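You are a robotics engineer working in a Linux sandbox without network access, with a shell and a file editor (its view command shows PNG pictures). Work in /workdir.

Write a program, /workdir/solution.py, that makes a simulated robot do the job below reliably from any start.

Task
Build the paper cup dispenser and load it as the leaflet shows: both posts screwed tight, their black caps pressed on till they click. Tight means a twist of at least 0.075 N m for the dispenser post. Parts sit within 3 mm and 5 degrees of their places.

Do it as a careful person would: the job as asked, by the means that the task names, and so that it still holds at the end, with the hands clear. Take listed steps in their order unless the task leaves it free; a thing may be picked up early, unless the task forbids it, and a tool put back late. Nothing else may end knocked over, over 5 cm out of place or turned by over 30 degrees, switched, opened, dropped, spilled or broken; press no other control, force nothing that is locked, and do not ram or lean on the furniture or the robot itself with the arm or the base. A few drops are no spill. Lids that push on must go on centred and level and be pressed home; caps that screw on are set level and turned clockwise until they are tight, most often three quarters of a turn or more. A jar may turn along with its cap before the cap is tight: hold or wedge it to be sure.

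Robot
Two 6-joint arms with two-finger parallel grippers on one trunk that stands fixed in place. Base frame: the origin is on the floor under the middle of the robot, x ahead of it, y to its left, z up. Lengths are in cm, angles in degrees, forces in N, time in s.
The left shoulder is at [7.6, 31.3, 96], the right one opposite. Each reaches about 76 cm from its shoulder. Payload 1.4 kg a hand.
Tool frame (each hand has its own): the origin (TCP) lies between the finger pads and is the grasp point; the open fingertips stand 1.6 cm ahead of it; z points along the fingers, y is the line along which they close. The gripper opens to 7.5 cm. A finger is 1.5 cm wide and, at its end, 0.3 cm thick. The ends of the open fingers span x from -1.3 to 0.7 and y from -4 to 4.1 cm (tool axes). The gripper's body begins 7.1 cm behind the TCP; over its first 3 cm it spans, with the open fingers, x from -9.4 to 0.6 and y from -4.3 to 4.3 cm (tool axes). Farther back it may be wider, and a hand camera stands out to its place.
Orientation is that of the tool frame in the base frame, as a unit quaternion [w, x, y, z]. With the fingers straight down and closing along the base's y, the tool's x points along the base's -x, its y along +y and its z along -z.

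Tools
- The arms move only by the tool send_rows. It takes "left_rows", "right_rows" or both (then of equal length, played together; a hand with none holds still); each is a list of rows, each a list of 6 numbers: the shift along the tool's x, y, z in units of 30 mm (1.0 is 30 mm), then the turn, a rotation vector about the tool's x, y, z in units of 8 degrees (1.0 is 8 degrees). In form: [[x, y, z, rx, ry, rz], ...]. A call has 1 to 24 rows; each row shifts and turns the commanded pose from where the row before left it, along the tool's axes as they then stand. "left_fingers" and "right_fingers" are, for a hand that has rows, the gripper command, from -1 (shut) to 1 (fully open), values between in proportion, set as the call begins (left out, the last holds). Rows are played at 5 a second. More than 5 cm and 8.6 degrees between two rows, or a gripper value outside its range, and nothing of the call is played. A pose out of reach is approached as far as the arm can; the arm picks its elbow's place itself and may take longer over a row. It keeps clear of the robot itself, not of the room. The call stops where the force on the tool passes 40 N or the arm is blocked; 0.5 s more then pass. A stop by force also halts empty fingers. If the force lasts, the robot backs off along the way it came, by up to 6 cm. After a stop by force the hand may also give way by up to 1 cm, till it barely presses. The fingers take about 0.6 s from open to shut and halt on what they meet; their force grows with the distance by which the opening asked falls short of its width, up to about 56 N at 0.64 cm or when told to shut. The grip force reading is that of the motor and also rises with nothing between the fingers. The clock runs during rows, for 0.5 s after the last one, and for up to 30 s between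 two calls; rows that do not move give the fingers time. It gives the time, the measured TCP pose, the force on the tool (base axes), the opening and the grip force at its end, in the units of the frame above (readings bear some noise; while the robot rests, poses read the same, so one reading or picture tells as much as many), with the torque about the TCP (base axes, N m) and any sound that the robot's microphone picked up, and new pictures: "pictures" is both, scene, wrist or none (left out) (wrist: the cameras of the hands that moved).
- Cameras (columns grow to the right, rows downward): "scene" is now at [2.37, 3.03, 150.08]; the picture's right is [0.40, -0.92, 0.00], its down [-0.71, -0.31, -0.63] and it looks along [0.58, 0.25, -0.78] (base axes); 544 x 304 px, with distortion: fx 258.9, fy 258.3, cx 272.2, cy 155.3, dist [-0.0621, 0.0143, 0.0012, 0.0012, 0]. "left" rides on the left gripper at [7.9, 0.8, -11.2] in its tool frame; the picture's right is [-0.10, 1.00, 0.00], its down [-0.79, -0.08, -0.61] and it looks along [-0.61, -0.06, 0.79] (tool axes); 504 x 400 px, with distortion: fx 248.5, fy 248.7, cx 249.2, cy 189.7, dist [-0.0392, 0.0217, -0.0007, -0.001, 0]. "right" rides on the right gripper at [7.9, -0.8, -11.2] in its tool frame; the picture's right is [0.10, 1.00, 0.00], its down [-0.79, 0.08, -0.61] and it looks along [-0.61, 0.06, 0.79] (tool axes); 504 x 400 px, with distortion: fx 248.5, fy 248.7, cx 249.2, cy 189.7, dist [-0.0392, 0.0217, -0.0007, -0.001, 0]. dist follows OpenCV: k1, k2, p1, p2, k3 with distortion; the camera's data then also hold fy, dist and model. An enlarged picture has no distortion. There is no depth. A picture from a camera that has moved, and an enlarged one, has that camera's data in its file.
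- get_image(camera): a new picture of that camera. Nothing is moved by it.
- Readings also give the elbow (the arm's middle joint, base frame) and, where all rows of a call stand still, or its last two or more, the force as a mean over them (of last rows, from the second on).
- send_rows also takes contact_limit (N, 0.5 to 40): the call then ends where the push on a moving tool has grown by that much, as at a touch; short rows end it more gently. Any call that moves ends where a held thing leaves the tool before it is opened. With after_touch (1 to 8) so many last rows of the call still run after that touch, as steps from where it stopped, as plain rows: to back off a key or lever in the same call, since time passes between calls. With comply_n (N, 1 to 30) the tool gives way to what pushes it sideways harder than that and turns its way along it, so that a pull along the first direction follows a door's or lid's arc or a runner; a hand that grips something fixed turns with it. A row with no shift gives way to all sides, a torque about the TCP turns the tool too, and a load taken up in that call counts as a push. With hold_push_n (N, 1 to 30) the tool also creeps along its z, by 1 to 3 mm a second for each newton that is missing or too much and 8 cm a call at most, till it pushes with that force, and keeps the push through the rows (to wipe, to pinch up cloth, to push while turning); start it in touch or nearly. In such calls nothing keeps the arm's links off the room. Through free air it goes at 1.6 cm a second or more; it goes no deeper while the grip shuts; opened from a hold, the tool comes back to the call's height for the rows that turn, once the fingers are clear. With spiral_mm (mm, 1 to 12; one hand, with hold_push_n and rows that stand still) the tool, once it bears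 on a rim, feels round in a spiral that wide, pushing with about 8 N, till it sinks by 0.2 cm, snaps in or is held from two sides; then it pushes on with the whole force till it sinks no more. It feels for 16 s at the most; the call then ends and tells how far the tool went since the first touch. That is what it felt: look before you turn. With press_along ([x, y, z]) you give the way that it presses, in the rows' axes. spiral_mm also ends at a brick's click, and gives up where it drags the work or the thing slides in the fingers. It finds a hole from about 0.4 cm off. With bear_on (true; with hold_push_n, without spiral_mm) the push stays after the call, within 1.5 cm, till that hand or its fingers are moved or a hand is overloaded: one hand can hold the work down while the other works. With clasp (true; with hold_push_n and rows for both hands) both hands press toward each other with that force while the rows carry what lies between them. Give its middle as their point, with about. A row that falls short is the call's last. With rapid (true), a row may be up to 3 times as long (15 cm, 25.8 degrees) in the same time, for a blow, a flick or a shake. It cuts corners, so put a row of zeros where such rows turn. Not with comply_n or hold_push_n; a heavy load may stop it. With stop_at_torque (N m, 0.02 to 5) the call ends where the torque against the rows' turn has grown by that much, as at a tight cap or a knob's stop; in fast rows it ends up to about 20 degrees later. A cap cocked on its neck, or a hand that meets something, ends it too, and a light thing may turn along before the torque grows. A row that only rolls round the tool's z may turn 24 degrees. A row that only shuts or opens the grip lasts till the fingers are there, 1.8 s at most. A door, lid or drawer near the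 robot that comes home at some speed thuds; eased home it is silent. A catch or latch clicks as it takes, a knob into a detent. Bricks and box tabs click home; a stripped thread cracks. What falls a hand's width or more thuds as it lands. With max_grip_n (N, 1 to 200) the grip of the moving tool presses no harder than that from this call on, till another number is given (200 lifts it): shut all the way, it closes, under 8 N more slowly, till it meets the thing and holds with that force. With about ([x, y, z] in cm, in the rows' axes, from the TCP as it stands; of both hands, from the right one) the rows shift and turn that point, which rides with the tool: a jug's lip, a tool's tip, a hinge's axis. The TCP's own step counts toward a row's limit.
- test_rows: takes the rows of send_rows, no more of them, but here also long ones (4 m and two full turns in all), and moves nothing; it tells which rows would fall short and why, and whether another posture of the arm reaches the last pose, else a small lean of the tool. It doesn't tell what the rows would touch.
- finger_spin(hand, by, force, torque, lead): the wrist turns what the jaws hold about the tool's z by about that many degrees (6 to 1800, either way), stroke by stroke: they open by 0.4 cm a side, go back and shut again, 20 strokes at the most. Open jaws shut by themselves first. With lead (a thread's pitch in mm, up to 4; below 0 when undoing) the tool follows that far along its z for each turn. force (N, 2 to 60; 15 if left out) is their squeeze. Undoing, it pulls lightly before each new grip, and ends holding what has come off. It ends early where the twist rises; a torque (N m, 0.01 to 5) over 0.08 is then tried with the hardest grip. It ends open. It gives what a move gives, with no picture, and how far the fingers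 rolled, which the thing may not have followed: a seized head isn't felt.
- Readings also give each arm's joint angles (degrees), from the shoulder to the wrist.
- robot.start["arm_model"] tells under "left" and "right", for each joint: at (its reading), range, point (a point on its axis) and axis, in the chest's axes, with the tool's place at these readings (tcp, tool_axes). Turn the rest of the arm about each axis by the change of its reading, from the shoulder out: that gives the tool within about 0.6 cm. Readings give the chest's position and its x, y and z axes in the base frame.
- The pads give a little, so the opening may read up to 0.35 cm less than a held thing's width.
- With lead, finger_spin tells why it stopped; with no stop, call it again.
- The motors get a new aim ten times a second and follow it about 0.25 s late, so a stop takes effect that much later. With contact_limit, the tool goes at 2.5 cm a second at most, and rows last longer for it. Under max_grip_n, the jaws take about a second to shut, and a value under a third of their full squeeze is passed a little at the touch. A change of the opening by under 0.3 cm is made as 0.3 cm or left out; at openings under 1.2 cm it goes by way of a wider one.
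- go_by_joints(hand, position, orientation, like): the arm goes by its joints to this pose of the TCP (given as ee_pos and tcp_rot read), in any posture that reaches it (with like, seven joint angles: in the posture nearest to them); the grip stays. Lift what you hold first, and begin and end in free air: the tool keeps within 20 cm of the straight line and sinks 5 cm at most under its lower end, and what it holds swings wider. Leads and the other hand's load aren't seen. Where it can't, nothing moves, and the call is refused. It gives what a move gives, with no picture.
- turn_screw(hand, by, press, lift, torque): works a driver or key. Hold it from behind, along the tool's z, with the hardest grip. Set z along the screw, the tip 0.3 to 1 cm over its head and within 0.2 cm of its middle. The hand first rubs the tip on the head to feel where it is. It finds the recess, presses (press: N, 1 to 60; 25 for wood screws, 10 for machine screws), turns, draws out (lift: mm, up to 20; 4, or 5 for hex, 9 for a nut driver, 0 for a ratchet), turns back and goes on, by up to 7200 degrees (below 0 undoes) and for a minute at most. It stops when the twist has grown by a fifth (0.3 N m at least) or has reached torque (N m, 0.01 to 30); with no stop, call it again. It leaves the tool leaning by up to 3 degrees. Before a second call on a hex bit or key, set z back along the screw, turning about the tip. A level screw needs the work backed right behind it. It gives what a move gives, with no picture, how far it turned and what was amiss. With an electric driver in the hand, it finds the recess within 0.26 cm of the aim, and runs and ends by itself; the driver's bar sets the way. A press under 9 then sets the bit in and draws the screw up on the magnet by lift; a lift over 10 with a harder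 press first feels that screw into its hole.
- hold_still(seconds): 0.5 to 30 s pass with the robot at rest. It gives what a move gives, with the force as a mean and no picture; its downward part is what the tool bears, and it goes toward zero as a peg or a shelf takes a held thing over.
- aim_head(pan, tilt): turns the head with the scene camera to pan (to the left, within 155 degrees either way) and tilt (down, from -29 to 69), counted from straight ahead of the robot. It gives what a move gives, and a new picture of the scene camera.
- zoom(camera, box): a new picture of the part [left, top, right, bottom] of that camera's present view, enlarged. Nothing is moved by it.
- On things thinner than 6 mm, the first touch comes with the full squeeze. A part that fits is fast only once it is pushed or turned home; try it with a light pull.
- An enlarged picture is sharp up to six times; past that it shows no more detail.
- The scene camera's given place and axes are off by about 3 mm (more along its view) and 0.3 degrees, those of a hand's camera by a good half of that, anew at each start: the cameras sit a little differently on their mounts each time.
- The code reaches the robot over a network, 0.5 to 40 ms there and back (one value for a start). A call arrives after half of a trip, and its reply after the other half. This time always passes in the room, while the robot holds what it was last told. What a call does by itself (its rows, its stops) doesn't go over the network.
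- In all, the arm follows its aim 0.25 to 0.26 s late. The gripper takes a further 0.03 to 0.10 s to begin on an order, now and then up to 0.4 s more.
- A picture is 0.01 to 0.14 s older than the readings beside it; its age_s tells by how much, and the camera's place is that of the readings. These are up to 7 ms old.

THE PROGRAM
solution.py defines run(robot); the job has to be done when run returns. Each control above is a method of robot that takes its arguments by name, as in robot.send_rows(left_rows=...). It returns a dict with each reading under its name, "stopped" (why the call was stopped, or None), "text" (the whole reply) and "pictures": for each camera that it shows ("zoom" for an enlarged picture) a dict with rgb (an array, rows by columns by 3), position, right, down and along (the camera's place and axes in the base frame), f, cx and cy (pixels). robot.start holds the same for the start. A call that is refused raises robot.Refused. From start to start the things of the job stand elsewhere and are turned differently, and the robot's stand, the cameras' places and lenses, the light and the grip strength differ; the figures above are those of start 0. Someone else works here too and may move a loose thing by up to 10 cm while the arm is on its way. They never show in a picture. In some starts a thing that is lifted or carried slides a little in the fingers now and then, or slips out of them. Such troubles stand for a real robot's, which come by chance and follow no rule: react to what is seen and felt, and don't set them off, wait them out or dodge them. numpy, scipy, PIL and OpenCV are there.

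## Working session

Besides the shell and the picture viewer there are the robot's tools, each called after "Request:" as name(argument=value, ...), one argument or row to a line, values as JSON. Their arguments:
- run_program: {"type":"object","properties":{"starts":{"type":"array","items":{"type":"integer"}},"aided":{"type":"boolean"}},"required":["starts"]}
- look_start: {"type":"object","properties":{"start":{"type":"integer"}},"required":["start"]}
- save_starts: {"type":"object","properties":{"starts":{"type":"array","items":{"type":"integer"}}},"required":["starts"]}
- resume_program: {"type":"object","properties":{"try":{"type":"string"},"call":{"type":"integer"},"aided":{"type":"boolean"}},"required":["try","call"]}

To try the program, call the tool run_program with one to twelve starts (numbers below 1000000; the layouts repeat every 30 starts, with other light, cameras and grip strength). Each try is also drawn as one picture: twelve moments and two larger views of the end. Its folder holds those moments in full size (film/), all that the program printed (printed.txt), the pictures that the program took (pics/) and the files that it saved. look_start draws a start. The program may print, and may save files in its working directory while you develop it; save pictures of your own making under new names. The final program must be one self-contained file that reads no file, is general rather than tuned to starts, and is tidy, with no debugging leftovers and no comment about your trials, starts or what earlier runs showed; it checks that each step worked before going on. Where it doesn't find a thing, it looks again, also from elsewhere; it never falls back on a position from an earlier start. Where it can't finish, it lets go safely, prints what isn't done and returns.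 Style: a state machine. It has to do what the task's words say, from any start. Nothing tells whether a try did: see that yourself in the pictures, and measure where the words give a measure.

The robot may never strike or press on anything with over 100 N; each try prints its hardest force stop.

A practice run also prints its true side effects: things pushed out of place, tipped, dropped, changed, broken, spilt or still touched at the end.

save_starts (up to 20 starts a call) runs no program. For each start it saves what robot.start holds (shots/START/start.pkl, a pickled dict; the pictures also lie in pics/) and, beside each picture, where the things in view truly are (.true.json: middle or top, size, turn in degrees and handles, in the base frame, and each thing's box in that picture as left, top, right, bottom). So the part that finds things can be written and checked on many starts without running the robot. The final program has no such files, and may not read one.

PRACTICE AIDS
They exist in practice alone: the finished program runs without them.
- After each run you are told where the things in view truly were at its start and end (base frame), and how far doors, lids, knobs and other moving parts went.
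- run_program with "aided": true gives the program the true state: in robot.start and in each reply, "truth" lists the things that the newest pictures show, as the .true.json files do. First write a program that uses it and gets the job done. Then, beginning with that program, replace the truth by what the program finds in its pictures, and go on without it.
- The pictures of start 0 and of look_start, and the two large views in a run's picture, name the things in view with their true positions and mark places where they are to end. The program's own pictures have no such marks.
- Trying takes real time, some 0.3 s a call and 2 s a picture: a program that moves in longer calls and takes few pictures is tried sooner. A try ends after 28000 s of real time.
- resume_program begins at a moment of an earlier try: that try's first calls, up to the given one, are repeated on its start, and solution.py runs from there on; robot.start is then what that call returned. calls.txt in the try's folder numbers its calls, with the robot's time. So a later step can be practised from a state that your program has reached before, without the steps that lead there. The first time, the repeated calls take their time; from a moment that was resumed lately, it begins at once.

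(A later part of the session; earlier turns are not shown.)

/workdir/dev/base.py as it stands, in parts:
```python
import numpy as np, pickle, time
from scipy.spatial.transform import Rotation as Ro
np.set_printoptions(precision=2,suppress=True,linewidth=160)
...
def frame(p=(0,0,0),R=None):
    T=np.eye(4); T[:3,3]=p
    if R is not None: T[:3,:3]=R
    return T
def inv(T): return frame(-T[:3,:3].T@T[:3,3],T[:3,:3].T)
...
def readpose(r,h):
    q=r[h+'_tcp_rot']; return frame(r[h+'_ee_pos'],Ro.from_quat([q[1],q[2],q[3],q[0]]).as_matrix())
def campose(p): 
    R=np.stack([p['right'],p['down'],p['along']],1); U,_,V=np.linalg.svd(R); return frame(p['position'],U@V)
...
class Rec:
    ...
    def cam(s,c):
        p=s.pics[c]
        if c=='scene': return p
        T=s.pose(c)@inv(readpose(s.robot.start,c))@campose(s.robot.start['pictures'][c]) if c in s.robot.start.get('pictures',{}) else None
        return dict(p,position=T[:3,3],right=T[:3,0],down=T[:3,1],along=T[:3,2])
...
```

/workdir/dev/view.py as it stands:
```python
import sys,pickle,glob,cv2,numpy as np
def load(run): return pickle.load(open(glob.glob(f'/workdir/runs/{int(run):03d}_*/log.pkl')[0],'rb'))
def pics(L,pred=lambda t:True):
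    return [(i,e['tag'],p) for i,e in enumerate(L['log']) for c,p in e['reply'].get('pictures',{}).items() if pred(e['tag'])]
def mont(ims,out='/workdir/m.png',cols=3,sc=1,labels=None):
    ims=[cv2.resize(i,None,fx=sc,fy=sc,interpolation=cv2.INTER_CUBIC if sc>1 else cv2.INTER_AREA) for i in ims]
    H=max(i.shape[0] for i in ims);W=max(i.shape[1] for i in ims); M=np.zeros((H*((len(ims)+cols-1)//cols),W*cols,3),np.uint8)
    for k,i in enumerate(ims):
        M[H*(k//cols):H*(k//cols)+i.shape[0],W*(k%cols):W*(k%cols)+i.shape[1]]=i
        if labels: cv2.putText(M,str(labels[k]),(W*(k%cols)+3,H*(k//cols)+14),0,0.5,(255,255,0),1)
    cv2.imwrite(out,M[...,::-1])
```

View /workdir/m.png

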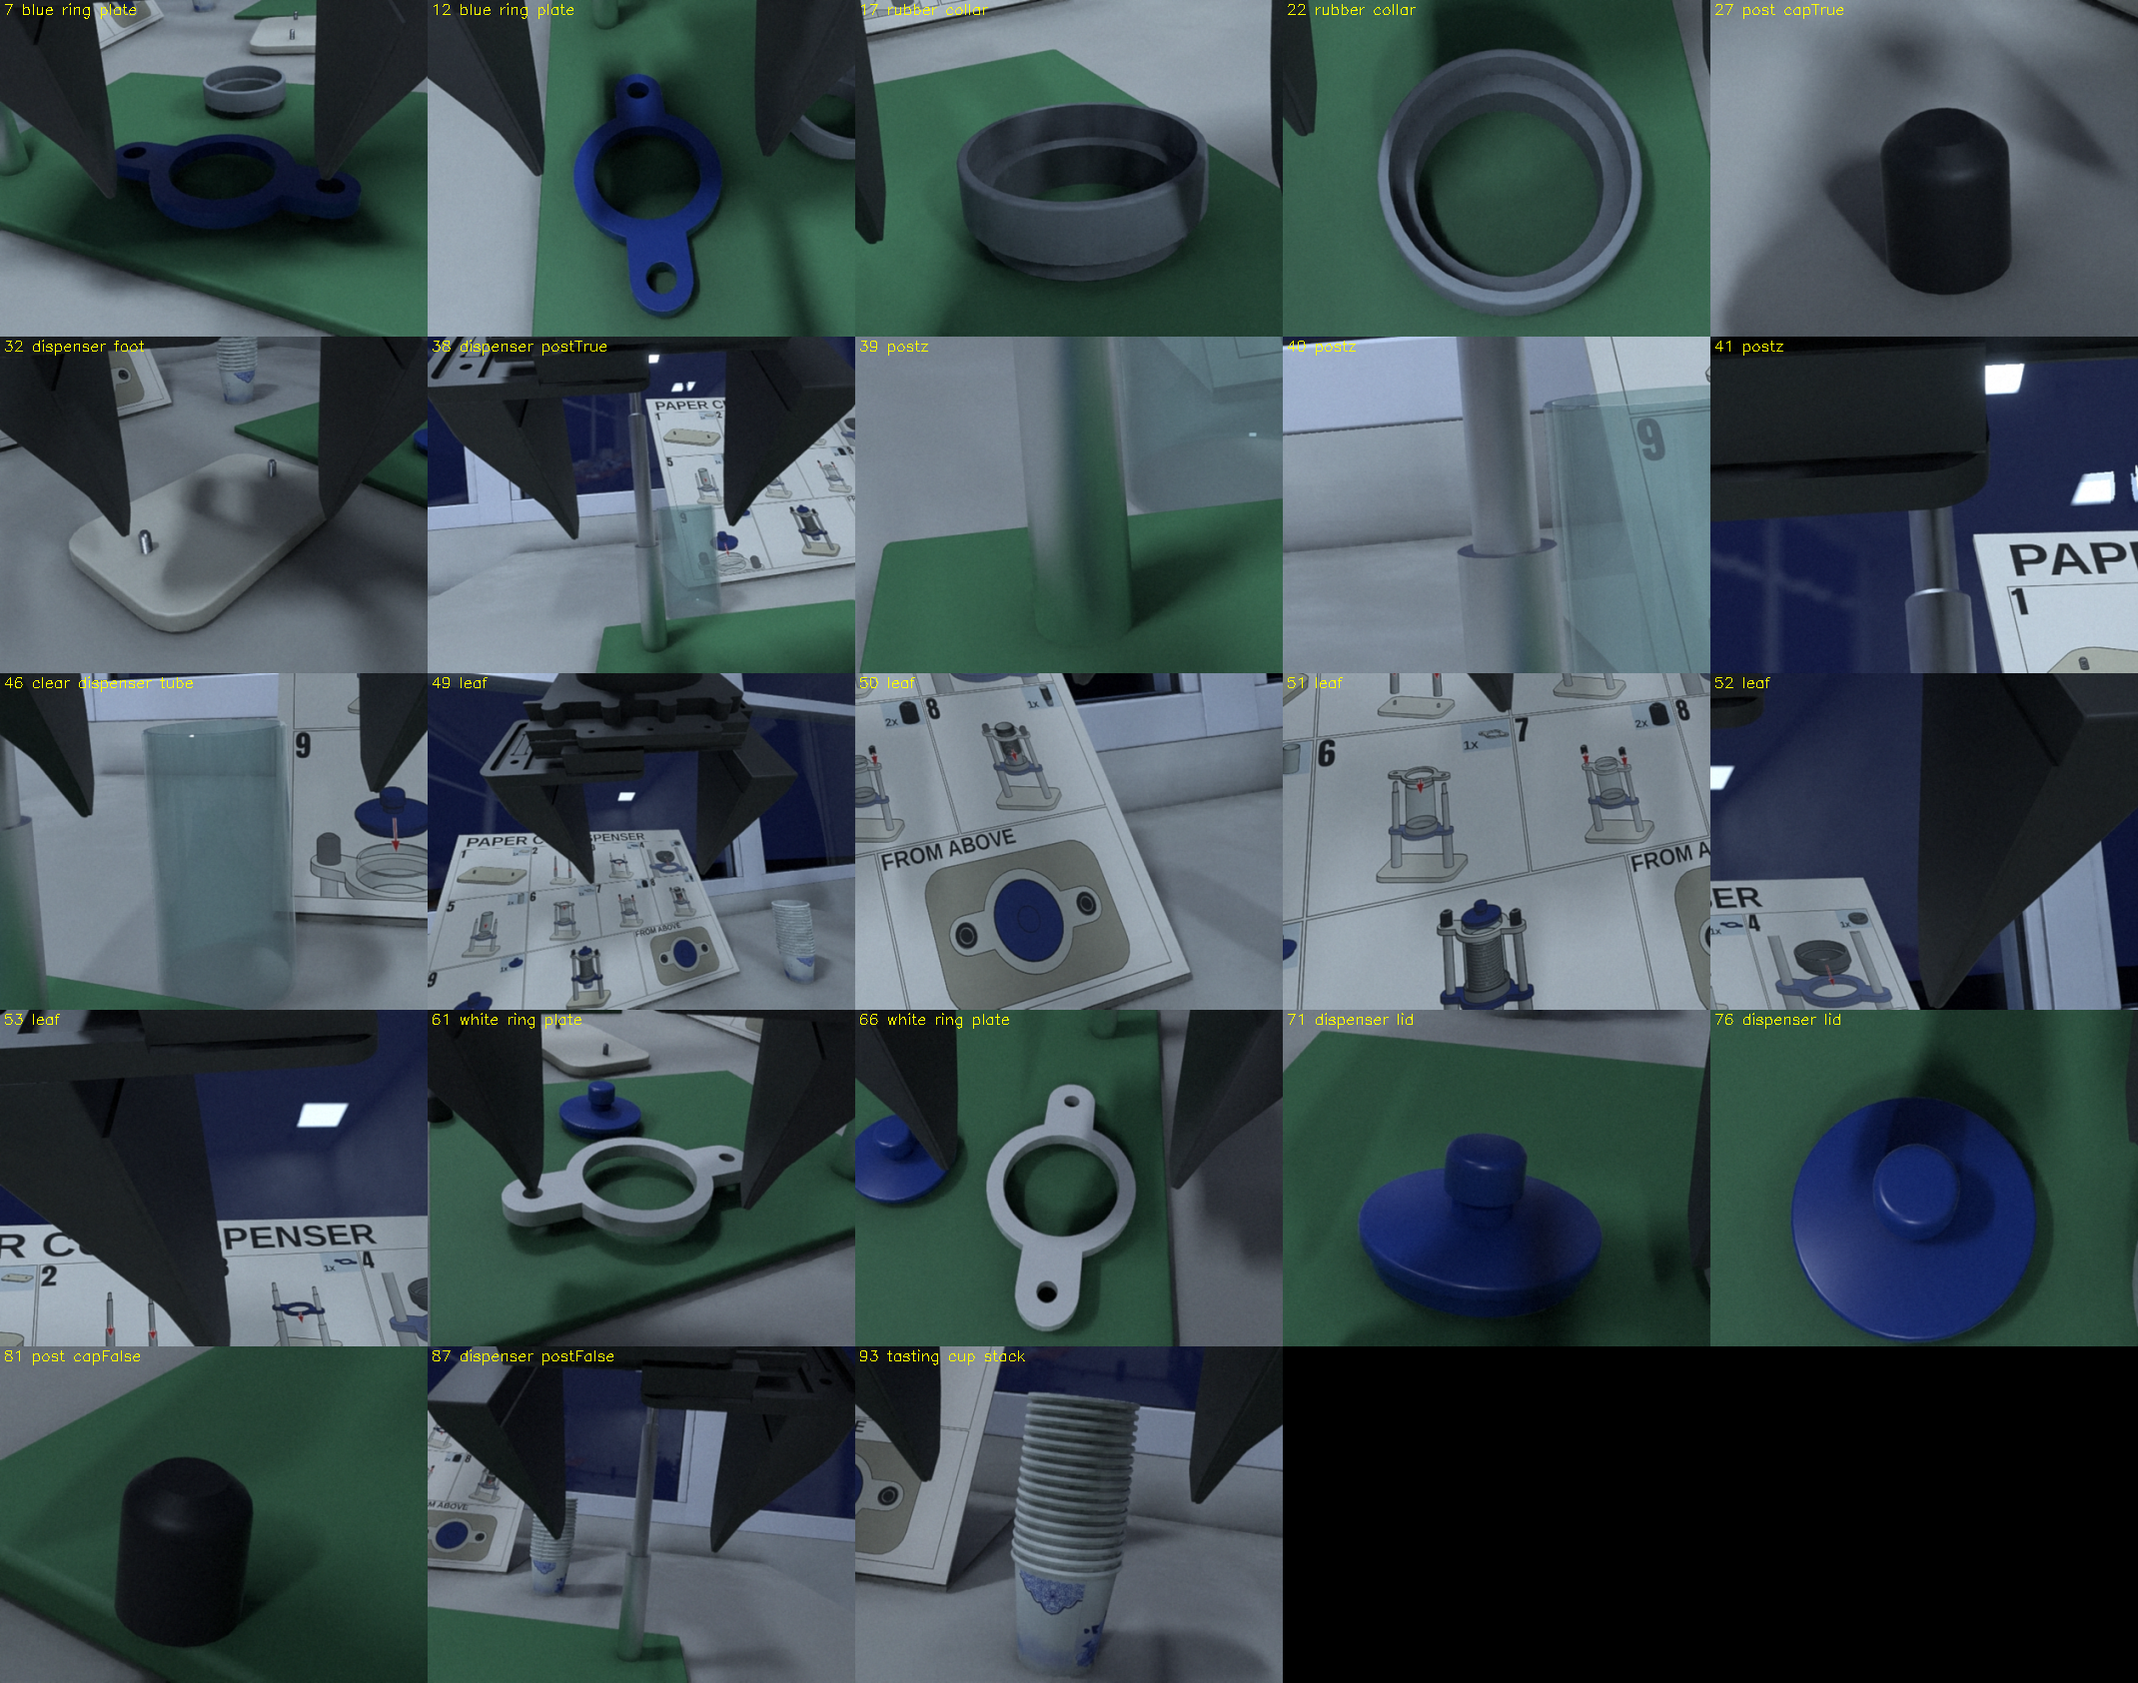

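```bash
cd /workdir; mkdir -p src; cat > src/10_geometry.py <<'E'
# ---------------------------------------------------------------- geometry
# Lengths are in cm and angles in degrees. A pose is a 4x4 matrix.


def vec(*values):
    return np.array(values, float)


def unit(v):
    return np.asarray(v, float) / max(norm(v), 1e-9)


def turn(rotvec):
    """Rotation matrix of a rotation vector."""
    return cv2.Rodrigues(np.radians(np.asarray(rotvec, float)))[0]


def rotvec(matrix):
    return Rotation.from_matrix(matrix).as_rotvec(degrees=True)


def turn_x(angle):
    return turn((angle, 0, 0))


def turn_y(angle):
    return turn((0, angle, 0))


def turn_z(angle):
    return turn((0, 0, angle))


def swing(a, b):
    """The shortest rotation that takes direction a to direction b."""
    axis = np.cross(unit(a), unit(b))
    if norm(axis) < 1e-7:
        axis = np.cross(a, (0.6, 0.8, 0.0))
    return turn(unit(axis) * angle_between(a, b))


def angle_between(a, b):
    return math.degrees(math.acos(np.clip(unit(a) @ unit(b), -1, 1)))


def azimuth(v):
    return math.degrees(math.atan2(v[1], v[0]))


def heading(angle):
    return vec(math.cos(math.radians(angle)), math.sin(math.radians(angle)), 0)


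def wrap(angle, period=360):
    return (angle + period / 2) % period - period / 2


def pose(position=(0, 0, 0), rotation=None):
    out = np.eye(4)
    out[:3, 3] = position
    if rotation is not None:
        out[:3, :3] = rotation
    return out


def inverse(p):
    return pose(-p[:3, :3].T @ p[:3, 3], p[:3, :3].T)


def apply(p, points):
    return np.asarray(points, float) @ p[:3, :3].T + p[:3, 3]


def shifted(p, offset):
    return pose(p[:3, 3] + offset, p[:3, :3])


def raised(p, height):
    return shifted(p, vec(0, 0, height))


def twist(step):
    """Pose of a small step: shift, then rotation vector."""
    return pose(step[:3], turn(step[3:]))


def untwist(p):
    return np.r_[p[:3, 3], rotvec(p[:3, :3])]


def blend(a, b, share):
    delta = rotvec(a[:3, :3].T @ b[:3, :3])
    return pose(a[:3, 3] + share * (b[:3, 3] - a[:3, 3]), a[:3, :3] @ turn(share * delta))


def gap(a, b):
    """Distance and angle between two poses."""
    return norm(a[:3, 3] - b[:3, 3]), norm(rotvec(a[:3, :3].T @ b[:3, :3]))


def lean(p):
    """How far a pose's z axis is from upright."""
    return angle_between(p[:3, 2], UP)


UP = vec(0, 0, 1)
FINGERS_DOWN = np.diag([-1.0, 1.0, -1.0])


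def tool_pose(position, bearing=0.0, tilt=0.0, bank=0.0):
    """Fingers down, the camera on the side opposite to bearing, tips tilted toward bearing."""
    return pose(position, turn_z(bearing) @ turn_y(-tilt) @ turn_x(bank) @ FINGERS_DOWN)
E
cat > src/00_head.py <<'E'
"""Builds and loads the paper cup dispenser."""
import itertools
import math

import cv2
import numpy as np
from numpy.linalg import norm
from scipy import ndimage
from scipy.spatial.transform import Rotation
E
cat > src/20_shapes.py <<'E'
# ---------------------------------------------------------------- shapes
# A shape is a list of solids. Each solid tells how far points are from it and which edges
# it shows to an eye.

CELL = 0.025


def distance_grid(outlines, holes=(), border=1.5):
    """Signed distance to a plane figure on a grid, and the grid's origin."""
    low = np.vstack(outlines).min(0) - border
    size = ((np.vstack(outlines).max(0) + border - low) / CELL).astype(int) + 1
    mask = np.zeros(size[::-1], np.uint8)
    for figures, value in ((outlines, 1), (holes, 0)):
        for figure in figures:
            cv2.fillPoly(mask, [np.round((figure - low) / CELL * 16).astype(np.int32)], value, shift=4)
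    grid = ndimage.distance_transform_edt(1 - mask) - ndimage.distance_transform_edt(mask)
    return (grid * CELL).astype(np.float32), low


def grid_distance(grid, low, a, b):
    column, row = (a - low[0]) / CELL + 0.5, (b - low[1]) / CELL + 0.5
    c, r = np.clip(column, 0, grid.shape[1] - 1), np.clip(row, 0, grid.shape[0] - 1)
    return grid[r.astype(int), c.astype(int)] + np.hypot(column - c, row - r) * CELL


def circle(x, y, radius, start=0.0, end=360.0, count=48):
    a = np.radians(np.linspace(start, end, count, endpoint=end - start < 360))
    return np.c_[x + radius * np.cos(a), y + radius * np.sin(a)]


def along_outline(outline, z, spacing):
    """Evenly spaced points and tangents on a closed outline."""
    closed = np.vstack([outline, outline[:1]])
    sides = np.diff(closed, axis=0)
    length = np.r_[0, np.cumsum(norm(sides, axis=1))]
    count = max(8, int(length[-1] / spacing))
    s = (np.arange(count) + 0.5) * length[-1] / count
    points = np.c_[np.interp(s, length, closed[:, 0]), np.interp(s, length, closed[:, 1]), np.full(count, z)]
    return points, np.c_[sides[np.searchsorted(length, s) - 1], np.zeros(count)]


class Lathe:
    """A solid of revolution. The profile lists (radius, z); edges are those of its corners that show."""

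    def __init__(self, profile, edges=None, at=(0.0, 0.0), clear=False):
        self.profile, self.at, self.clear = np.array(profile, float), vec(*at, 0), clear
        self.rings = self.profile if edges is None else self.profile[list(edges)]
        self.rings = self.rings[self.rings[:, 0] > 0]
        self.grid, self.origin = distance_grid([self.profile, self.profile * (-1, 1)])
        radius = self.profile[:, 0].max()
        self.low = self.at + (-radius, -radius, self.profile[:, 1].min())
        self.high = self.at + (radius, radius, self.profile[:, 1].max())

    def distance(self, p):
        radius = np.hypot(p[..., 0] - self.at[0], p[..., 1] - self.at[1])
        return grid_distance(self.grid, self.origin, radius, p[..., 2])

    def edges(self, eye, spacing):
        for radius, z in self.rings:
            a = np.linspace(0, 2 * np.pi, max(10, int(2 * np.pi * radius / spacing)), endpoint=False)
            yield (self.at + np.c_[radius * np.cos(a), radius * np.sin(a), np.full(len(a), z)],
                   np.c_[-np.sin(a), np.cos(a), np.zeros(len(a))])
        eye = eye - self.at
        for (r0, z0), (r1, z1) in zip(self.profile, self.profile[1:]):
            if z1 - z0 < 0.3 or min(r0, r1) <= 0:
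                continue
            cosine = (r0 + (r1 - r0) / (z1 - z0) * (eye[2] - z0)) / max(norm(eye[:2]), 1e-6)
            if abs(cosine) >= 1:
                continue
            count = max(2, int((z1 - z0) / spacing))
            share = (np.arange(count)[:, None] + 0.5) / count
            for sign in (-1, 1):
                out = heading(azimuth(eye) + sign * math.degrees(math.acos(cosine)))
                line = (r1 - r0) * out + (z1 - z0) * UP
                yield self.at + r0 * out + z0 * UP + share * line, np.tile(line, (count, 1))


class Slab:
    """A flat figure with holes, between two heights."""
    clear = False

    def __init__(self, outline, holes, bottom, top):
        self.outlines, self.bottom, self.top = [outline] + list(holes), bottom, top
        self.grid, self.origin = distance_grid([outline], holes)
        self.low, self.high = np.r_[outline.min(0), bottom], np.r_[outline.max(0), top]

    def distance(self, p):
        flat = grid_distance(self.grid, self.origin, p[..., 0], p[..., 1])
        upright = np.maximum(self.bottom - p[..., 2], p[..., 2] - self.top)
        return np.where((flat > 0) & (upright > 0), np.hypot(flat, upright), np.maximum(flat, upright))

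    def edges(self, eye, spacing):
        for outline in self.outlines:
            for z in (self.bottom, self.top):
                yield along_outline(outline, z, spacing)


class Hull:
    """The convex hull of some points. It hides things and is in the way, but has no edges to fit."""
    clear = False

    def __init__(self, corners):
        self.corners = np.array(corners, float)
        self.planes = np.unique(ConvexHull(self.corners).equations.round(5), axis=0)
        self.low, self.high = self.corners.min(0), self.corners.max(0)

    def distance(self, p):
        return (p @ self.planes[:, :3].T + self.planes[:, 3]).max(-1)

    def edges(self, eye, spacing):
        return ()


def box(x, y, z):
    return Hull(list(itertools.product(x, y, z)))


def rounded_rectangle(length, width, radius):
    x, y = length / 2 - radius, width / 2 - radius
    corners = ((x, y, 0), (-x, y, 90), (-x, -y, 180), (x, -y, 270))
    return np.vstack([circle(cx, cy, radius, a, a + 90, 9) for cx, cy, a in corners])


def ring_plate(bore, hole):
    ear, ring = D['ear'], D['ring']
    neck = math.degrees(math.asin(ear / ring))
    half = np.vstack([circle(D['span'], 0, ear, -90, 90, 17), circle(0, 0, ring, neck, 180 - neck, 33)])
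    holes = [circle(0, 0, bore, count=72), circle(D['span'], 0, hole), circle(-D['span'], 0, hole)]
    return [Slab(np.vstack([half, -half]), holes, 0, D['plate'])]


def blocked(points, eye, solid, margin):
    """Which points the solid hides from the eye; all in the solid's own frame."""
    ray = eye - points
    length = norm(ray, axis=1)
    ray = ray / length[:, None]
    pad = max(margin, 0)
    safe = np.where(np.abs(ray) < 1e-6, 1e-6, ray)
    a, b = (solid.low - pad - points) / safe, (solid.high + pad - points) / safe
    enter = np.maximum(np.minimum(a, b).max(1), 0.03)
    leave = np.minimum(np.maximum(a, b).min(1), length)
    hit = np.flatnonzero(leave > enter)
    out = np.zeros(len(points), bool)
    if len(hit):
        t = enter[hit, None] + (leave - enter)[hit, None] * np.linspace(0.01, 1, 28) ** 1.5
        out[hit] = (solid.distance(points[hit, None] + t[..., None] * ray[hit, None]) < margin).any(1)
    return out


class Body:
    """Something with a pose in its parent's frame, and perhaps a shape."""

    def __init__(self, name, local, shape=(), parent=None):
        self.name, self.local, self.shape, self.parent = name, local, shape, parent

    @property
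    def pose(self):
        return self.local if self.parent is None else self.parent.pose @ self.local

    @property
    def position(self):
        return self.pose[:3, 3]

    def put(self, world, parent=None):
        self.parent = parent
        self.local = world.copy() if parent is None else inverse(parent.pose) @ world

    def rides_on(self, other):
        return self is other or (self.parent is not None and self.parent.rides_on(other))

    def distance(self, points):
        local = apply(inverse(self.pose), points)
        return np.min([solid.distance(local) for solid in self.shape], axis=0)

    def hides(self, points, eye, margin):
        back = inverse(self.pose)
        points, eye = apply(back, points), apply(back, eye)
        out = np.zeros(len(points), bool)
        for solid in self.shape:
            if not solid.clear:
                out |= blocked(points, eye, solid, margin)
        return out
E
sed -i 's/^from scipy.spatial.transform import Rotation/from scipy.spatial import ConvexHull\nfrom scipy.spatial.transform import Rotation/' src/00_head.py
cat > src/30_fit.py <<'E'
# ---------------------------------------------------------------- fitting shapes to pictures


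class Picture:
    """An undistorted picture and the body of the camera that took it."""

    def __init__(self, data, camera, blockers=()):
        self.rgb, self.f, self.centre = data['rgb'], data['f'], vec(data['cx'], data['cy']) - PIXEL_ORIGIN
        self.camera, self.blockers = camera, list(blockers)
        self.size = vec(self.rgb.shape[1], self.rgb.shape[0])
        level = max(float(np.percentile(self.rgb[::4, ::4], 75)), 40.0)
        self.smooth = cv2.GaussianBlur(np.sqrt((self.rgb.astype(np.float32) + 6) / level) * 100, (0, 0), 0.9)
        self.noise = 0.15 + float(np.median(norm(np.diff(self.smooth[::5], axis=1), axis=2)))

    def project(self, points):
        local = apply(inverse(self.camera.pose), points)
        return local[..., :2] / np.maximum(local[..., 2:], 0.5) * self.f + self.centre

    def ray(self, pixels):
        flat = (np.asarray(pixels, float) - self.centre) / self.f
        return np.concatenate([flat, np.ones_like(flat[..., :1])], -1) @ self.camera.pose[:3, :3].T

    def on_level(self, pixels, z):
        """Where the rays through these pixels meet the level z."""
        eye, ray = self.camera.position, self.ray(pixels)
        return eye + ray * ((z - eye[2]) / ray[..., 2:])

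    def inside(self, pixels, border=3):
        return ((pixels > border) & (pixels < self.size - 1 - border)).all(-1)

    def sample(self, image, pixels):
        pixels = pixels.astype(np.float32)
        return cv2.remap(image, pixels[..., 0], pixels[..., 1], cv2.INTER_LINEAR, borderMode=cv2.BORDER_REPLICATE)


class Outline:
    """The edge points of one body that one picture should show."""

    def __init__(self, picture, body, others=(), pitch=7.0):
        self.picture, self.body = picture, body
        place, camera = body.pose, picture.camera.pose
        eye = camera[:3, 3]
        middle = apply(place, (body.shape[0].low + body.shape[0].high) / 2)
        spacing = np.clip(pitch * norm(middle - eye) / picture.f, 0.08, 1.5)
        curves = [c for solid in body.shape for c in solid.edges(apply(inverse(place), eye), spacing)]
        points = apply(place, np.vstack([c[0] for c in curves]))
        tangents = np.vstack([c[1] for c in curves]) @ place[:3, :3].T
        keep = np.flatnonzero(picture.inside(picture.project(points)) & ((points - eye) @ camera[:3, 2] > 2))
        keep = keep[~body.hides(points[keep], eye, -0.03)]
        for other in others:
            if other is not body:
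                keep = keep[~other.hides(points[keep], eye, -0.03)]
        for other in picture.blockers:
            keep = keep[~other.hides(points[keep], eye, other.margin)]
        self.curve = np.concatenate([np.full(len(c[0]), i) for i, c in enumerate(curves)])[keep]
        self.points, tangents = points[keep], tangents[keep]
        self.pixels = picture.project(self.points)
        along = picture.project(self.points + 0.01 * tangents / norm(tangents, axis=1)[:, None]) - self.pixels
        self.along = along / np.maximum(norm(along, axis=1), 1e-9)[:, None]
        self.across = self.along[:, ::-1] * (1, -1)
        local = apply(inverse(camera), self.points)
        self.scale = picture.f / local[:, 2]
        pull = np.c_[self.across, -(self.across * local[:, :2]).sum(1) / local[:, 2]]
        self.pull = (pull * self.scale[:, None]) @ camera[:3, :3].T

    def __len__(self):
        return len(self.points)

    def jacobian(self, body):
        """Pixels that each point moves across its edge for a step of the body, in the body's axes."""
        sign = int(self.body.rides_on(body)) - int(self.picture.camera.rides_on(body))
        place = body.pose
        moment = np.radians(np.cross(self.points - place[:3, 3], self.pull))
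        return sign * np.c_[self.pull @ place[:3, :3], moment @ place[:3, :3]]

    def strength(self, reach):
        """Edge strength, from 0 to 1, at whole pixel steps across each point."""
        steps = np.arange(-reach - 1, reach + 2)[None, :, None]
        grid = self.pixels[:, None] + steps * self.across[:, None]
        rows = [self.picture.sample(self.picture.smooth, grid + k * self.along[:, None]) for k in (-2.5, 0, 2.5)]
        mean = (rows[0] + rows[1] + rows[2]) / 3
        slope = norm(mean[:, 2:] - mean[:, :-2], axis=2) / 2
        slope = np.maximum(slope - norm(rows[2] - rows[0], axis=2)[:, 1:-1] / 8, 0)
        return slope * self.picture.inside(grid[:, 1:-1], 1) / self.picture.noise

    def candidates(self, reach, count):
        """Offsets and weights of the strongest edges across each point."""
        slope = self.strength(reach)
        left, mid, right = slope[:, :-2], slope[:, 1:-1], slope[:, 2:]
        peaks = np.where((mid > left) & (mid >= right), mid, 0)
        best = np.argsort(-peaks, axis=1)[:, :count]
        left, mid, right, peaks = (np.take_along_axis(a, best, 1) for a in (left, mid, right, peaks))
        fine = np.clip(0.5 * (right - left) / np.maximum(2 * mid - left - right, 1e-6), -0.5, 0.5)
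        peaks = np.maximum(peaks - 0.7, 0)
        return best + 1 - reach + fine, peaks / (peaks + 2.0)


def coarse_search(jacobian, start, offsets, weights, reach):
    """Looks, by sampling, for the step that puts most points on edges."""
    rng = np.random.default_rng(0)
    thin = slice(None, None, 1 + len(jacobian) // 500)
    jacobian, offsets, weights = jacobian[thin].astype(np.float32), offsets[thin], weights[thin]
    steps = np.arange(-reach, reach + 1)
    rows = np.arange(len(jacobian)) * len(steps)
    seeds, spread, blur = -start[None], 1.15, max(reach / 9, 1.5)
    for count, kept in ((4000, 24), (2400, 12), (1500, 6), (1200, 1)):
        table = (weights[..., None] * np.exp(-0.5 * ((steps - offsets[..., None]) / blur) ** 2)).max(1)
        table = table - 0.5 * table.mean(1, keepdims=True)
        table[:, [0, -1]] = 0
        trials = seeds[np.arange(count) % len(seeds)] + spread * rng.standard_normal((count, len(start)))
        trials[:len(seeds)] = seeds
        moves = np.clip(np.rint(trials.astype(np.float32) @ jacobian.T).astype(int) + reach, 0, 2 * reach)
        score = table.ravel()[moves + rows].mean(1) - 0.002 * ((trials + start) ** 2).sum(1)
        seeds = trials[np.argsort(-score)[:kept]]
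        spread, blur = spread * 0.36, max(blur * 0.62, 1.2)
    return seeds[0]


class Fit:
    """Moves the loose bodies until the edges of the parts lie on the edges in the pictures.

    loose gives for each body how far it may be off: six standard deviations in its own axes,
    or a square root of their covariance.
    """

    def __init__(self, pictures, parts, loose, others=(), search=True):
        self.pictures, self.parts, self.others = pictures, parts, list(parts) + [o for o in others if o not in parts]
        self.roots = {b: np.diag(s)[:, np.asarray(s) > 0] if np.ndim(s) == 1 else s for b, s in loose.items()}
        self.priors = {body: body.local.copy() for body in loose}
        self.state = np.zeros(sum(root.shape[1] for root in self.roots.values()))
        self.covariance = np.eye(len(self.state))
        self.outlines, self.support = [], np.zeros(0)
        for reach in ([None] if search else []) + [9, 5]:
            self.improve(reach)

    def improve(self, reach):
        outlines = [Outline(picture, part, self.others) for picture in self.pictures for part in self.parts]
        self.outlines = outlines = [o for o in outlines if len(o) > 3]
        if not outlines:
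            return
        jacobian = np.vstack([np.hstack([o.jacobian(b) @ root for b, root in self.roots.items()]) for o in outlines])
        search = reach is None
        if search:
            reach = int(np.clip(2.8 * np.percentile(norm(jacobian, axis=1), 85), 9, 110))
        found = [o.candidates(reach, 3 + reach // 9) for o in outlines]
        offsets, weights = np.vstack([f[0] for f in found]), np.vstack([f[1] for f in found])
        scale = np.concatenate([o.scale for o in outlines])
        step = coarse_search(jacobian, self.state, offsets, weights, reach) if search else 0 * self.state
        floor = 0.6 + 0.012 * scale
        for width in np.geomspace(max(reach / 22, 2.5) if reach > 5 else 1.2, 0.5, 9):
            spread = np.hypot(floor, width)
            miss = offsets - (jacobian @ step)[:, None]
            share = weights * np.exp(-0.5 * (miss / spread[:, None]) ** 2)
            self.support = share.max(1)
            share /= share.sum(1, keepdims=True) + 0.12
            trust = share.sum(1) / spread ** 2 * 0.4
            normal = (jacobian.T * trust) @ jacobian + np.eye(len(step))
            push = jacobian.T @ ((share * miss).sum(1) / spread ** 2 * 0.4) - self.state - step
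            step = step + np.linalg.solve(normal, push)
        self.state, self.covariance = self.state + step, np.linalg.inv(normal)
        for body, root, part in self.blocks():
            body.local = self.priors[body] @ twist(root @ self.state[part])

    def blocks(self):
        first = 0
        for body, root in self.roots.items():
            yield body, root, slice(first, first + root.shape[1])
            first += root.shape[1]

    def spread(self, body):
        """The covariance that is left of a loose body's pose."""
        return next(root @ self.covariance[part, part] @ root.T for b, root, part in self.blocks() if b is body)

    def match(self, body=None):
        """Mean support, from 0 to 1, that the pictures give to a part's edges, and how many points show."""
        if not self.outlines:
            return 0.0, 0
        mine = np.concatenate([np.full(len(o), body in (None, o.body)) for o in self.outlines])
        return (float(self.support[mine].mean()) if mine.any() else 0.0), int(mine.sum())

    def undo(self):
        for body, prior in self.priors.items():
            body.local = prior
E
cat > dev/dims.py <<'E'
PIXEL_ORIGIN=0.5
D=dict(ear=1.3,ring=3.6,span=5.2,plate=0.8,bbore=2.6,bhole=0.7,wbore=2.8,whole=0.47,fl=15.2,fw=9.6,fr=2.0,ft=1.2,sr=0.3,sh=2.3,
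 c_o=3.05,c_i=2.8,c_s=2.55,c_b=2.3,c_h=2.2,c_z=0.8,c_seat=1.2,c_it=2.8,
 t_o=2.75,t_i=2.58,t_h=10.,p0=0.9,p1=0.6,p2=0.4,pz0=7.0,pz1=16.6,pz2=18.6,
 k_r=0.85,k_z=1.6,k_t=0.5,k_h=2.0,l_r=2.75,l_s=2.5,l_z0=0.7,l_z1=1.0,l_k=0.85,l_h=2.8,l_kz=1.8,l_n=0.6,l_c=1.3,
 u_r=2.42,u_z=4.3,u_h=11.2,u_b=1.65,u_t=2.25,u_i=2.2,b_l=27.,b_w=22.,b_h=0.8)
def shapes():
    d=type('o',(),D)
    stud=lambda x: Lathe([(0,d.ft),(d.sr,d.ft),(d.sr,d.sh-0.08),(0,d.sh)],at=(x,0))
    return {
 'foot':[Slab(rounded_rectangle(d.fl,d.fw,d.fr),[],0,d.ft),stud(d.span),stud(-d.span)],
 'blue':ring_plate(d.bbore,d.bhole),'white':ring_plate(d.wbore,d.whole),
 'collar':[Lathe([(d.c_b,0),(d.c_s,0),(d.c_s,d.c_z),(d.c_o,d.c_z),(d.c_o,d.c_h),(d.c_it,d.c_h),(d.c_i,d.c_seat),(d.c_b,d.c_seat)])],
 'tube':[Lathe([(d.t_i,0),(d.t_o,0),(d.t_o,d.t_h),(d.t_i,d.t_h)],edges=(1,2),clear=True)],
 'post':[Lathe([(0,0),(d.p0,0),(d.p0,d.pz0),(d.p1,d.pz0),(d.p1,d.pz1),(d.p2,d.pz1),(d.p2,d.pz2),(0,d.pz2)])],
 'cap':[Lathe([(0,0),(d.k_r,0),(d.k_r,d.k_z),(d.k_t,d.k_h),(0,d.k_h)])],
 'lid':[Lathe([(0,0),(d.l_s,0),(d.l_s,d.l_z0),(d.l_r,d.l_z0),(d.l_r,d.l_z1),(d.l_n,d.l_c),(d.l_n,d.l_kz),(d.l_k,d.l_kz),(d.l_k,d.l_h),(0,d.l_h)],edges=(1,3,4,7,8))],
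 'cups':[Lathe([(0,0),(d.u_b,0),(d.u_t,d.u_z),(d.u_r,d.u_z),(d.u_r,d.u_h),(d.u_i,d.u_h),(1.6,7),(0,7)],edges=(1,3,4,5))],
 'board':[Slab(rounded_rectangle(d.b_w,d.b_l,0.2),[],0,d.b_h)]}
E
cat > dev/lab.py <<'E'
import sys,glob; sys.path.insert(0,'/workdir/dev')
from view import *
import base as B
for f in ['src/00_head.py','src/10_geometry.py','src/20_shapes.py','src/30_fit.py','dev/dims.py']: exec(open('/workdir/'+f).read())
np.set_printoptions(precision=2,suppress=True,linewidth=170)
KEY={'foot':'foot','blue':'blue','white':'white','collar':'collar','tube':'tube','cup stack':'cups','lid':'lid','dispenser post':'post','cap':'cap','board':'board'}
def bodies(truth,S):
    out=[]
    for t in truth:
        k=[v for a,v in KEY.items() if a in t['name']]
        if not k: continue
        k=k[-1]; out.append(Body(k,pose([*t['centre'][:2],t['foot_top_z'][0]],turn_z(t['yaw'])),S[k]))
    return out
def draw(pic,parts,others=(),sc=1,gam=0.7):
    im=cv2.resize((255*(pic.rgb/255.)**gam).astype(np.uint8),None,fx=sc,fy=sc,interpolation=cv2.INTER_CUBIC)
    for b in parts:
        o=Outline(pic,b,list(parts)+list(others),pitch=5)
        for u in (o.pixels+0.5)*sc-0.5: cv2.circle(im,(int(round(u[0])),int(round(u[1]))),0 if sc<2 else 1,(255,40,40),-1)
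    return im
E
cat > t.py <<'E'
exec(open('/workdir/dev/lab.py').read())
import time
S=shapes(); L=load(5); bs=bodies(L['start']['truth'],S)
P=pics(L)[1:14]; cam=Body('cam',B.campose(P[0][2])); ps=[Picture(p,cam) for i,t,p in P]
t=time.time()
F=Fit(ps,bs,{cam:[.3,.3,.4,.3,.3,.3]}); print(time.time()-t,untwist(inverse(F.priors[cam])@cam.local),[(b.name,F.match(b)) for b in bs],[p.noise for p in ps])
mont([draw(p,bs)[:,90:454] for p in ps[:11]],cols=4,sc=1.45)
E
python3 t.py
```

```text
0.5866248607635498 [ 0.15  0.48  0.15  0.2   0.05 -0.31] [('foot', (0.5950069155959444, 550)), ('blue', (0.7226190329706903, 494)), ('collar', (0.8034583056787823, 658)), ('tube', (0.35538805251016065, 232)), ('white', (0.8655424938227174, 630)), ('cups', (0.749011320804779, 210)), ('lid', (0.6327909916558845, 326)), ('post', (0.5506241848131773, 291)), ('post', (0.606169458250207, 210)), ('cap', (0.7103983192057811, 141)), ('cap', (0.6917472212699818, 97)), ('board', (0.7381768159000082, 620)), ('board', (0.691310688096474, 638))] [0.3687718152999878, 0.4071356296539307, 0.39827498197555544, 0.34087116420269015, 0.41159274578094485, 0.37508810460567477, 0.44117804765701296, 0.33072336912155154, 0.3903254508972168, 0.34270151853561404, 0.35879782736301424, 0.3668746888637543, 0.401409649848938]
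```

View /workdir/m.png

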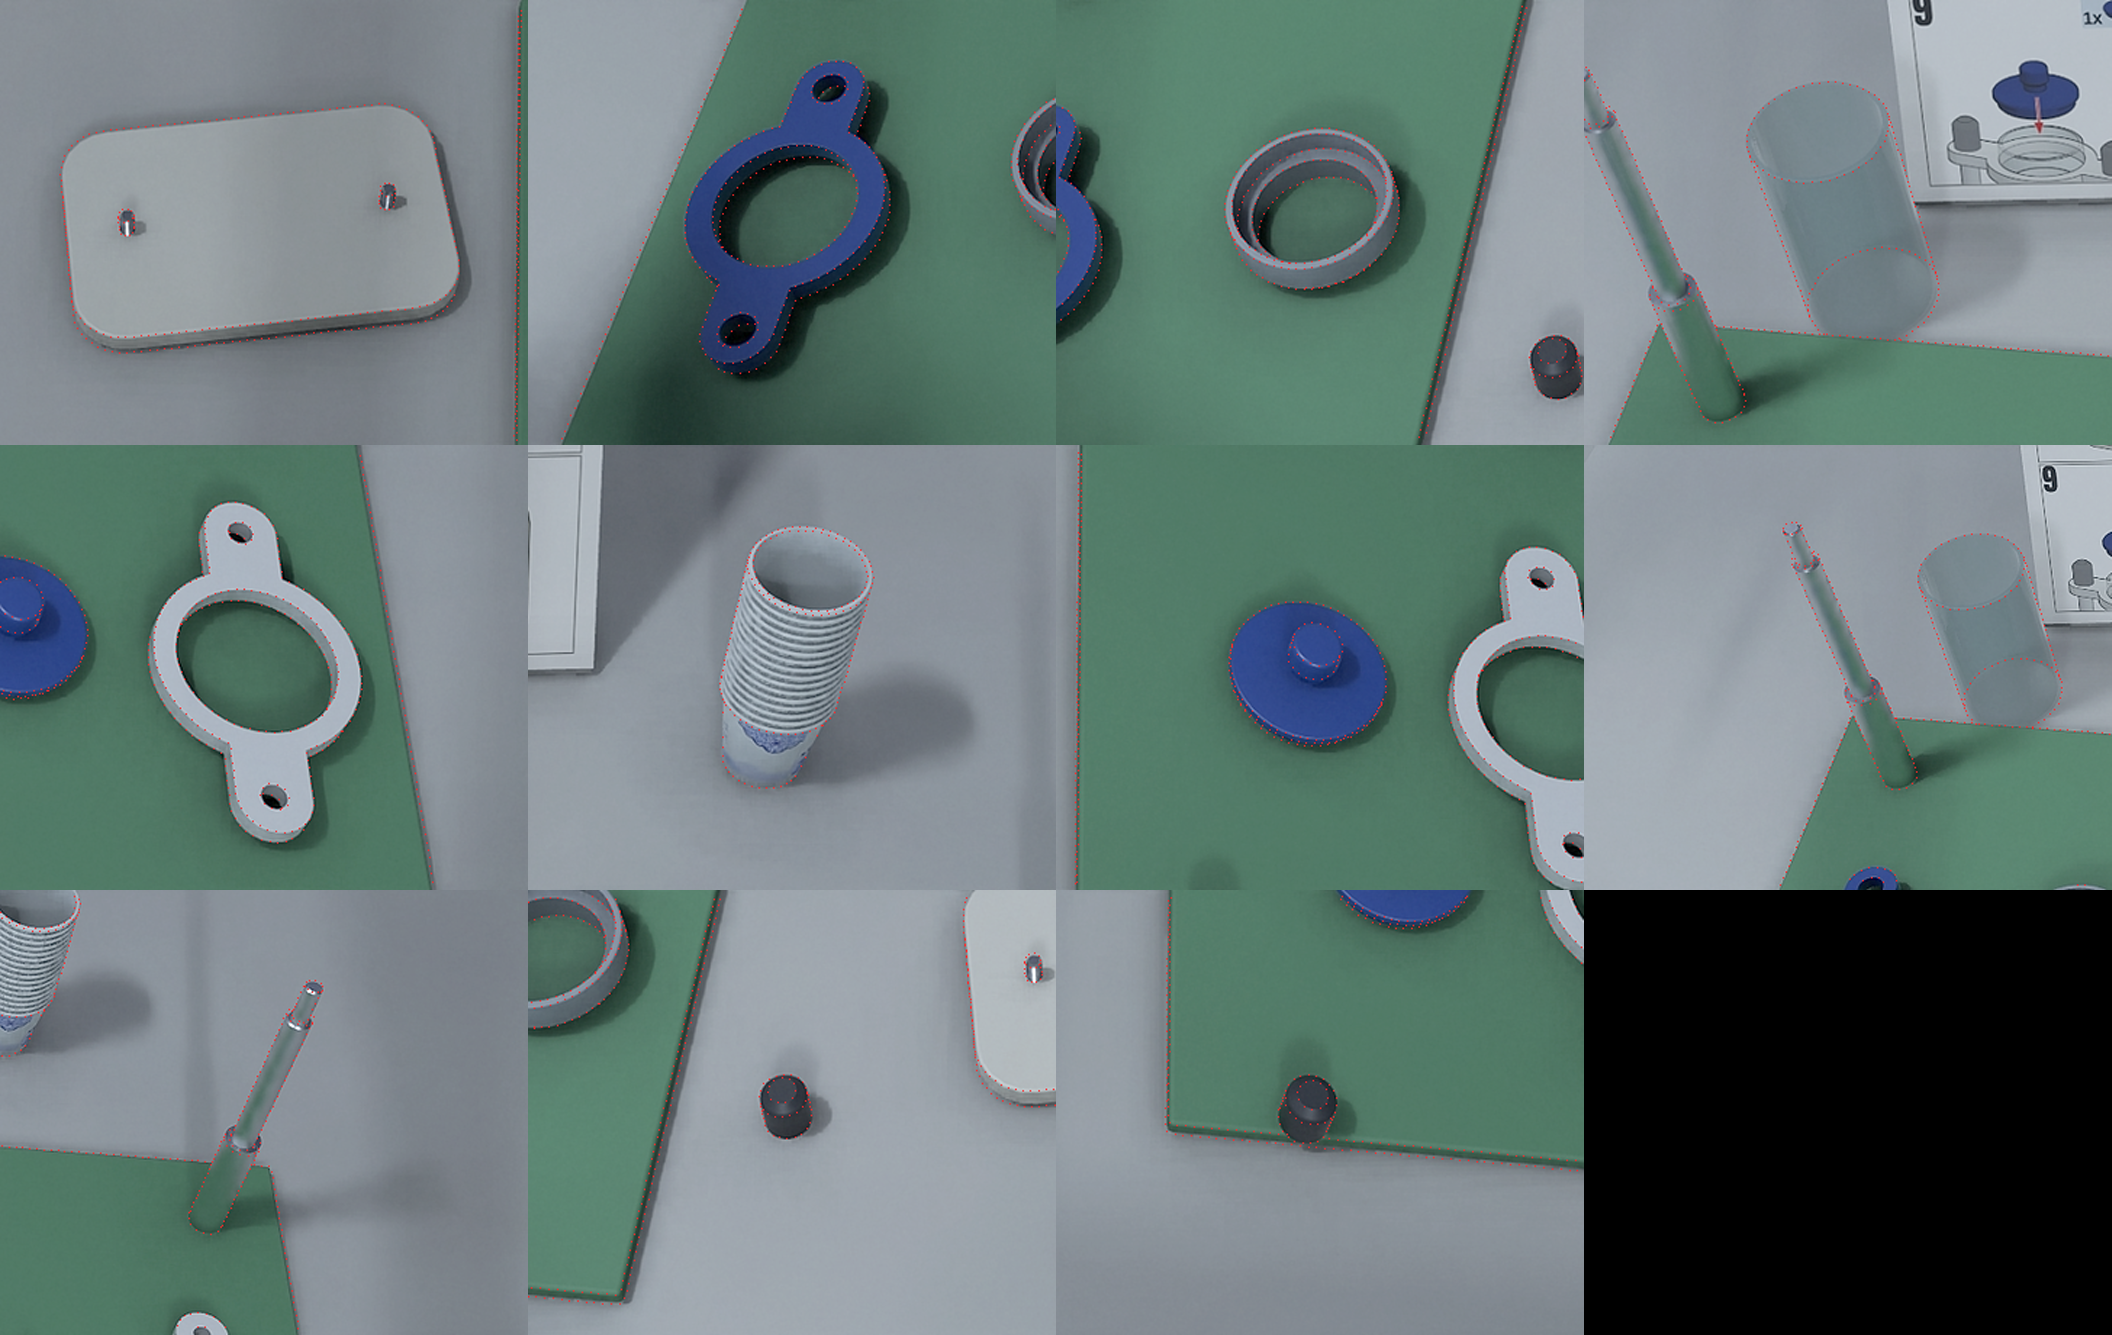

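```bash
cd /workdir; cat > t.py <<'E'
exec(open('/workdir/dev/lab.py').read())
L=load(5)
for i in (23,30):
    e=L['log'][i]; p=e['reply']['pictures']['zoom']; T=B.readpose(e['state'],'left'); cam=Body('c',inverse(T)@B.campose(p)); pic=Picture(p,cam); print(e['state']['left_gripper_width'])
    pts={23:[(245,153),(231,183),(175,262),(258,179),(305,243),(308,268),(135,280),(128,340),(385,300),(388,335)],30:[(178,160),(160,190),(70,275),(311,148),(335,178),(410,232),(441,277),(322,305),(185,305)]}[i]
    for u in pts:
        r=pic.ray(u); o=cam.position; print(u,o+r*(0.65-o[0])/r[0])
e=L['log'][24]; p=e['reply']['pictures']['zoom']; T=B.readpose(e['state'],'left'); cam=Body('c',inverse(T)@B.campose(p)); pic=Picture(p,cam)
for u in [(223,95),(243,94),(173,214),(287,213),(43,395),(431,395),(227,250)]:
    r=pic.ray(u); o=cam.position; print(u,o+r*(0.65-o[0])/r[0])
# side view
e=L['log'][20]; p=e['reply']['pictures']['zoom']; T=B.readpose(e['state'],'left'); cam=Body('c',inverse(T)@B.campose(p)); pic=Picture(p,cam)
for u in [(322,6),(297,5),(228,72),(120,148),(30,195),(300,288),(360,118),(358,368)]:
    r=pic.ray(u); o=cam.position; print('side',u,o+r*(-3.8-o[1])/r[1])
E
python3 t.py
```

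```text
0.0
(245, 153) [ 0.65 -0.15  1.57]
(231, 183) [ 0.65 -0.84 -1.38]
(175, 262) [ 0.65 -2.65 -5.96]
(258, 179) [ 0.65  0.54 -1.22]
(305, 243) [ 0.65  2.15 -5.47]
(308, 268) [ 0.65  2.05 -6.52]
(135, 280) [ 0.65 -3.92 -6.6 ]
(128, 340) [ 0.65 -3.4  -8.5 ]
(385, 300) [ 0.65  4.04 -7.71]
(388, 335) [ 0.65  3.72 -8.63]
7.5
(178, 160) [ 0.65 -4.27  1.43]
(160, 190) [ 0.65 -4.54 -1.48]
(70, 275) [ 0.65 -6.52 -6.23]
(311, 148) [0.65 3.79 1.49]
(335, 178) [ 0.65  4.31 -1.63]
(410, 232) [ 0.65  6.   -5.26]
(441, 277) [ 0.65  5.99 -7.08]
(322, 305) [ 0.65  2.22 -7.76]
(185, 305) [ 0.65 -1.94 -7.56]
(223, 95) [ 0.65 -0.31  1.57]
(243, 94) [ 0.65 -0.04  1.55]
(173, 214) [ 0.65 -0.85 -1.09]
(287, 213) [ 0.65  0.47 -1.25]
(43, 395) [ 0.65 -1.95 -3.89]
(431, 395) [ 0.65  1.71 -4.24]
(227, 250) [ 0.65 -0.2  -1.85]
side (322, 6) [ 1.24 -3.8   1.4 ]
side (297, 5) [ 0.55 -3.8   1.44]
side (228, 72) [-1.23 -3.8  -0.41]
side (120, 148) [-4.13 -3.8  -2.53]
side (30, 195) [-6.64 -3.8  -3.87]
side (300, 288) [ 1.13 -3.8  -6.27]
side (360, 118) [ 2.44 -3.8  -1.72]
side (358, 368) [ 2.75 -3.8  -8.29]
```

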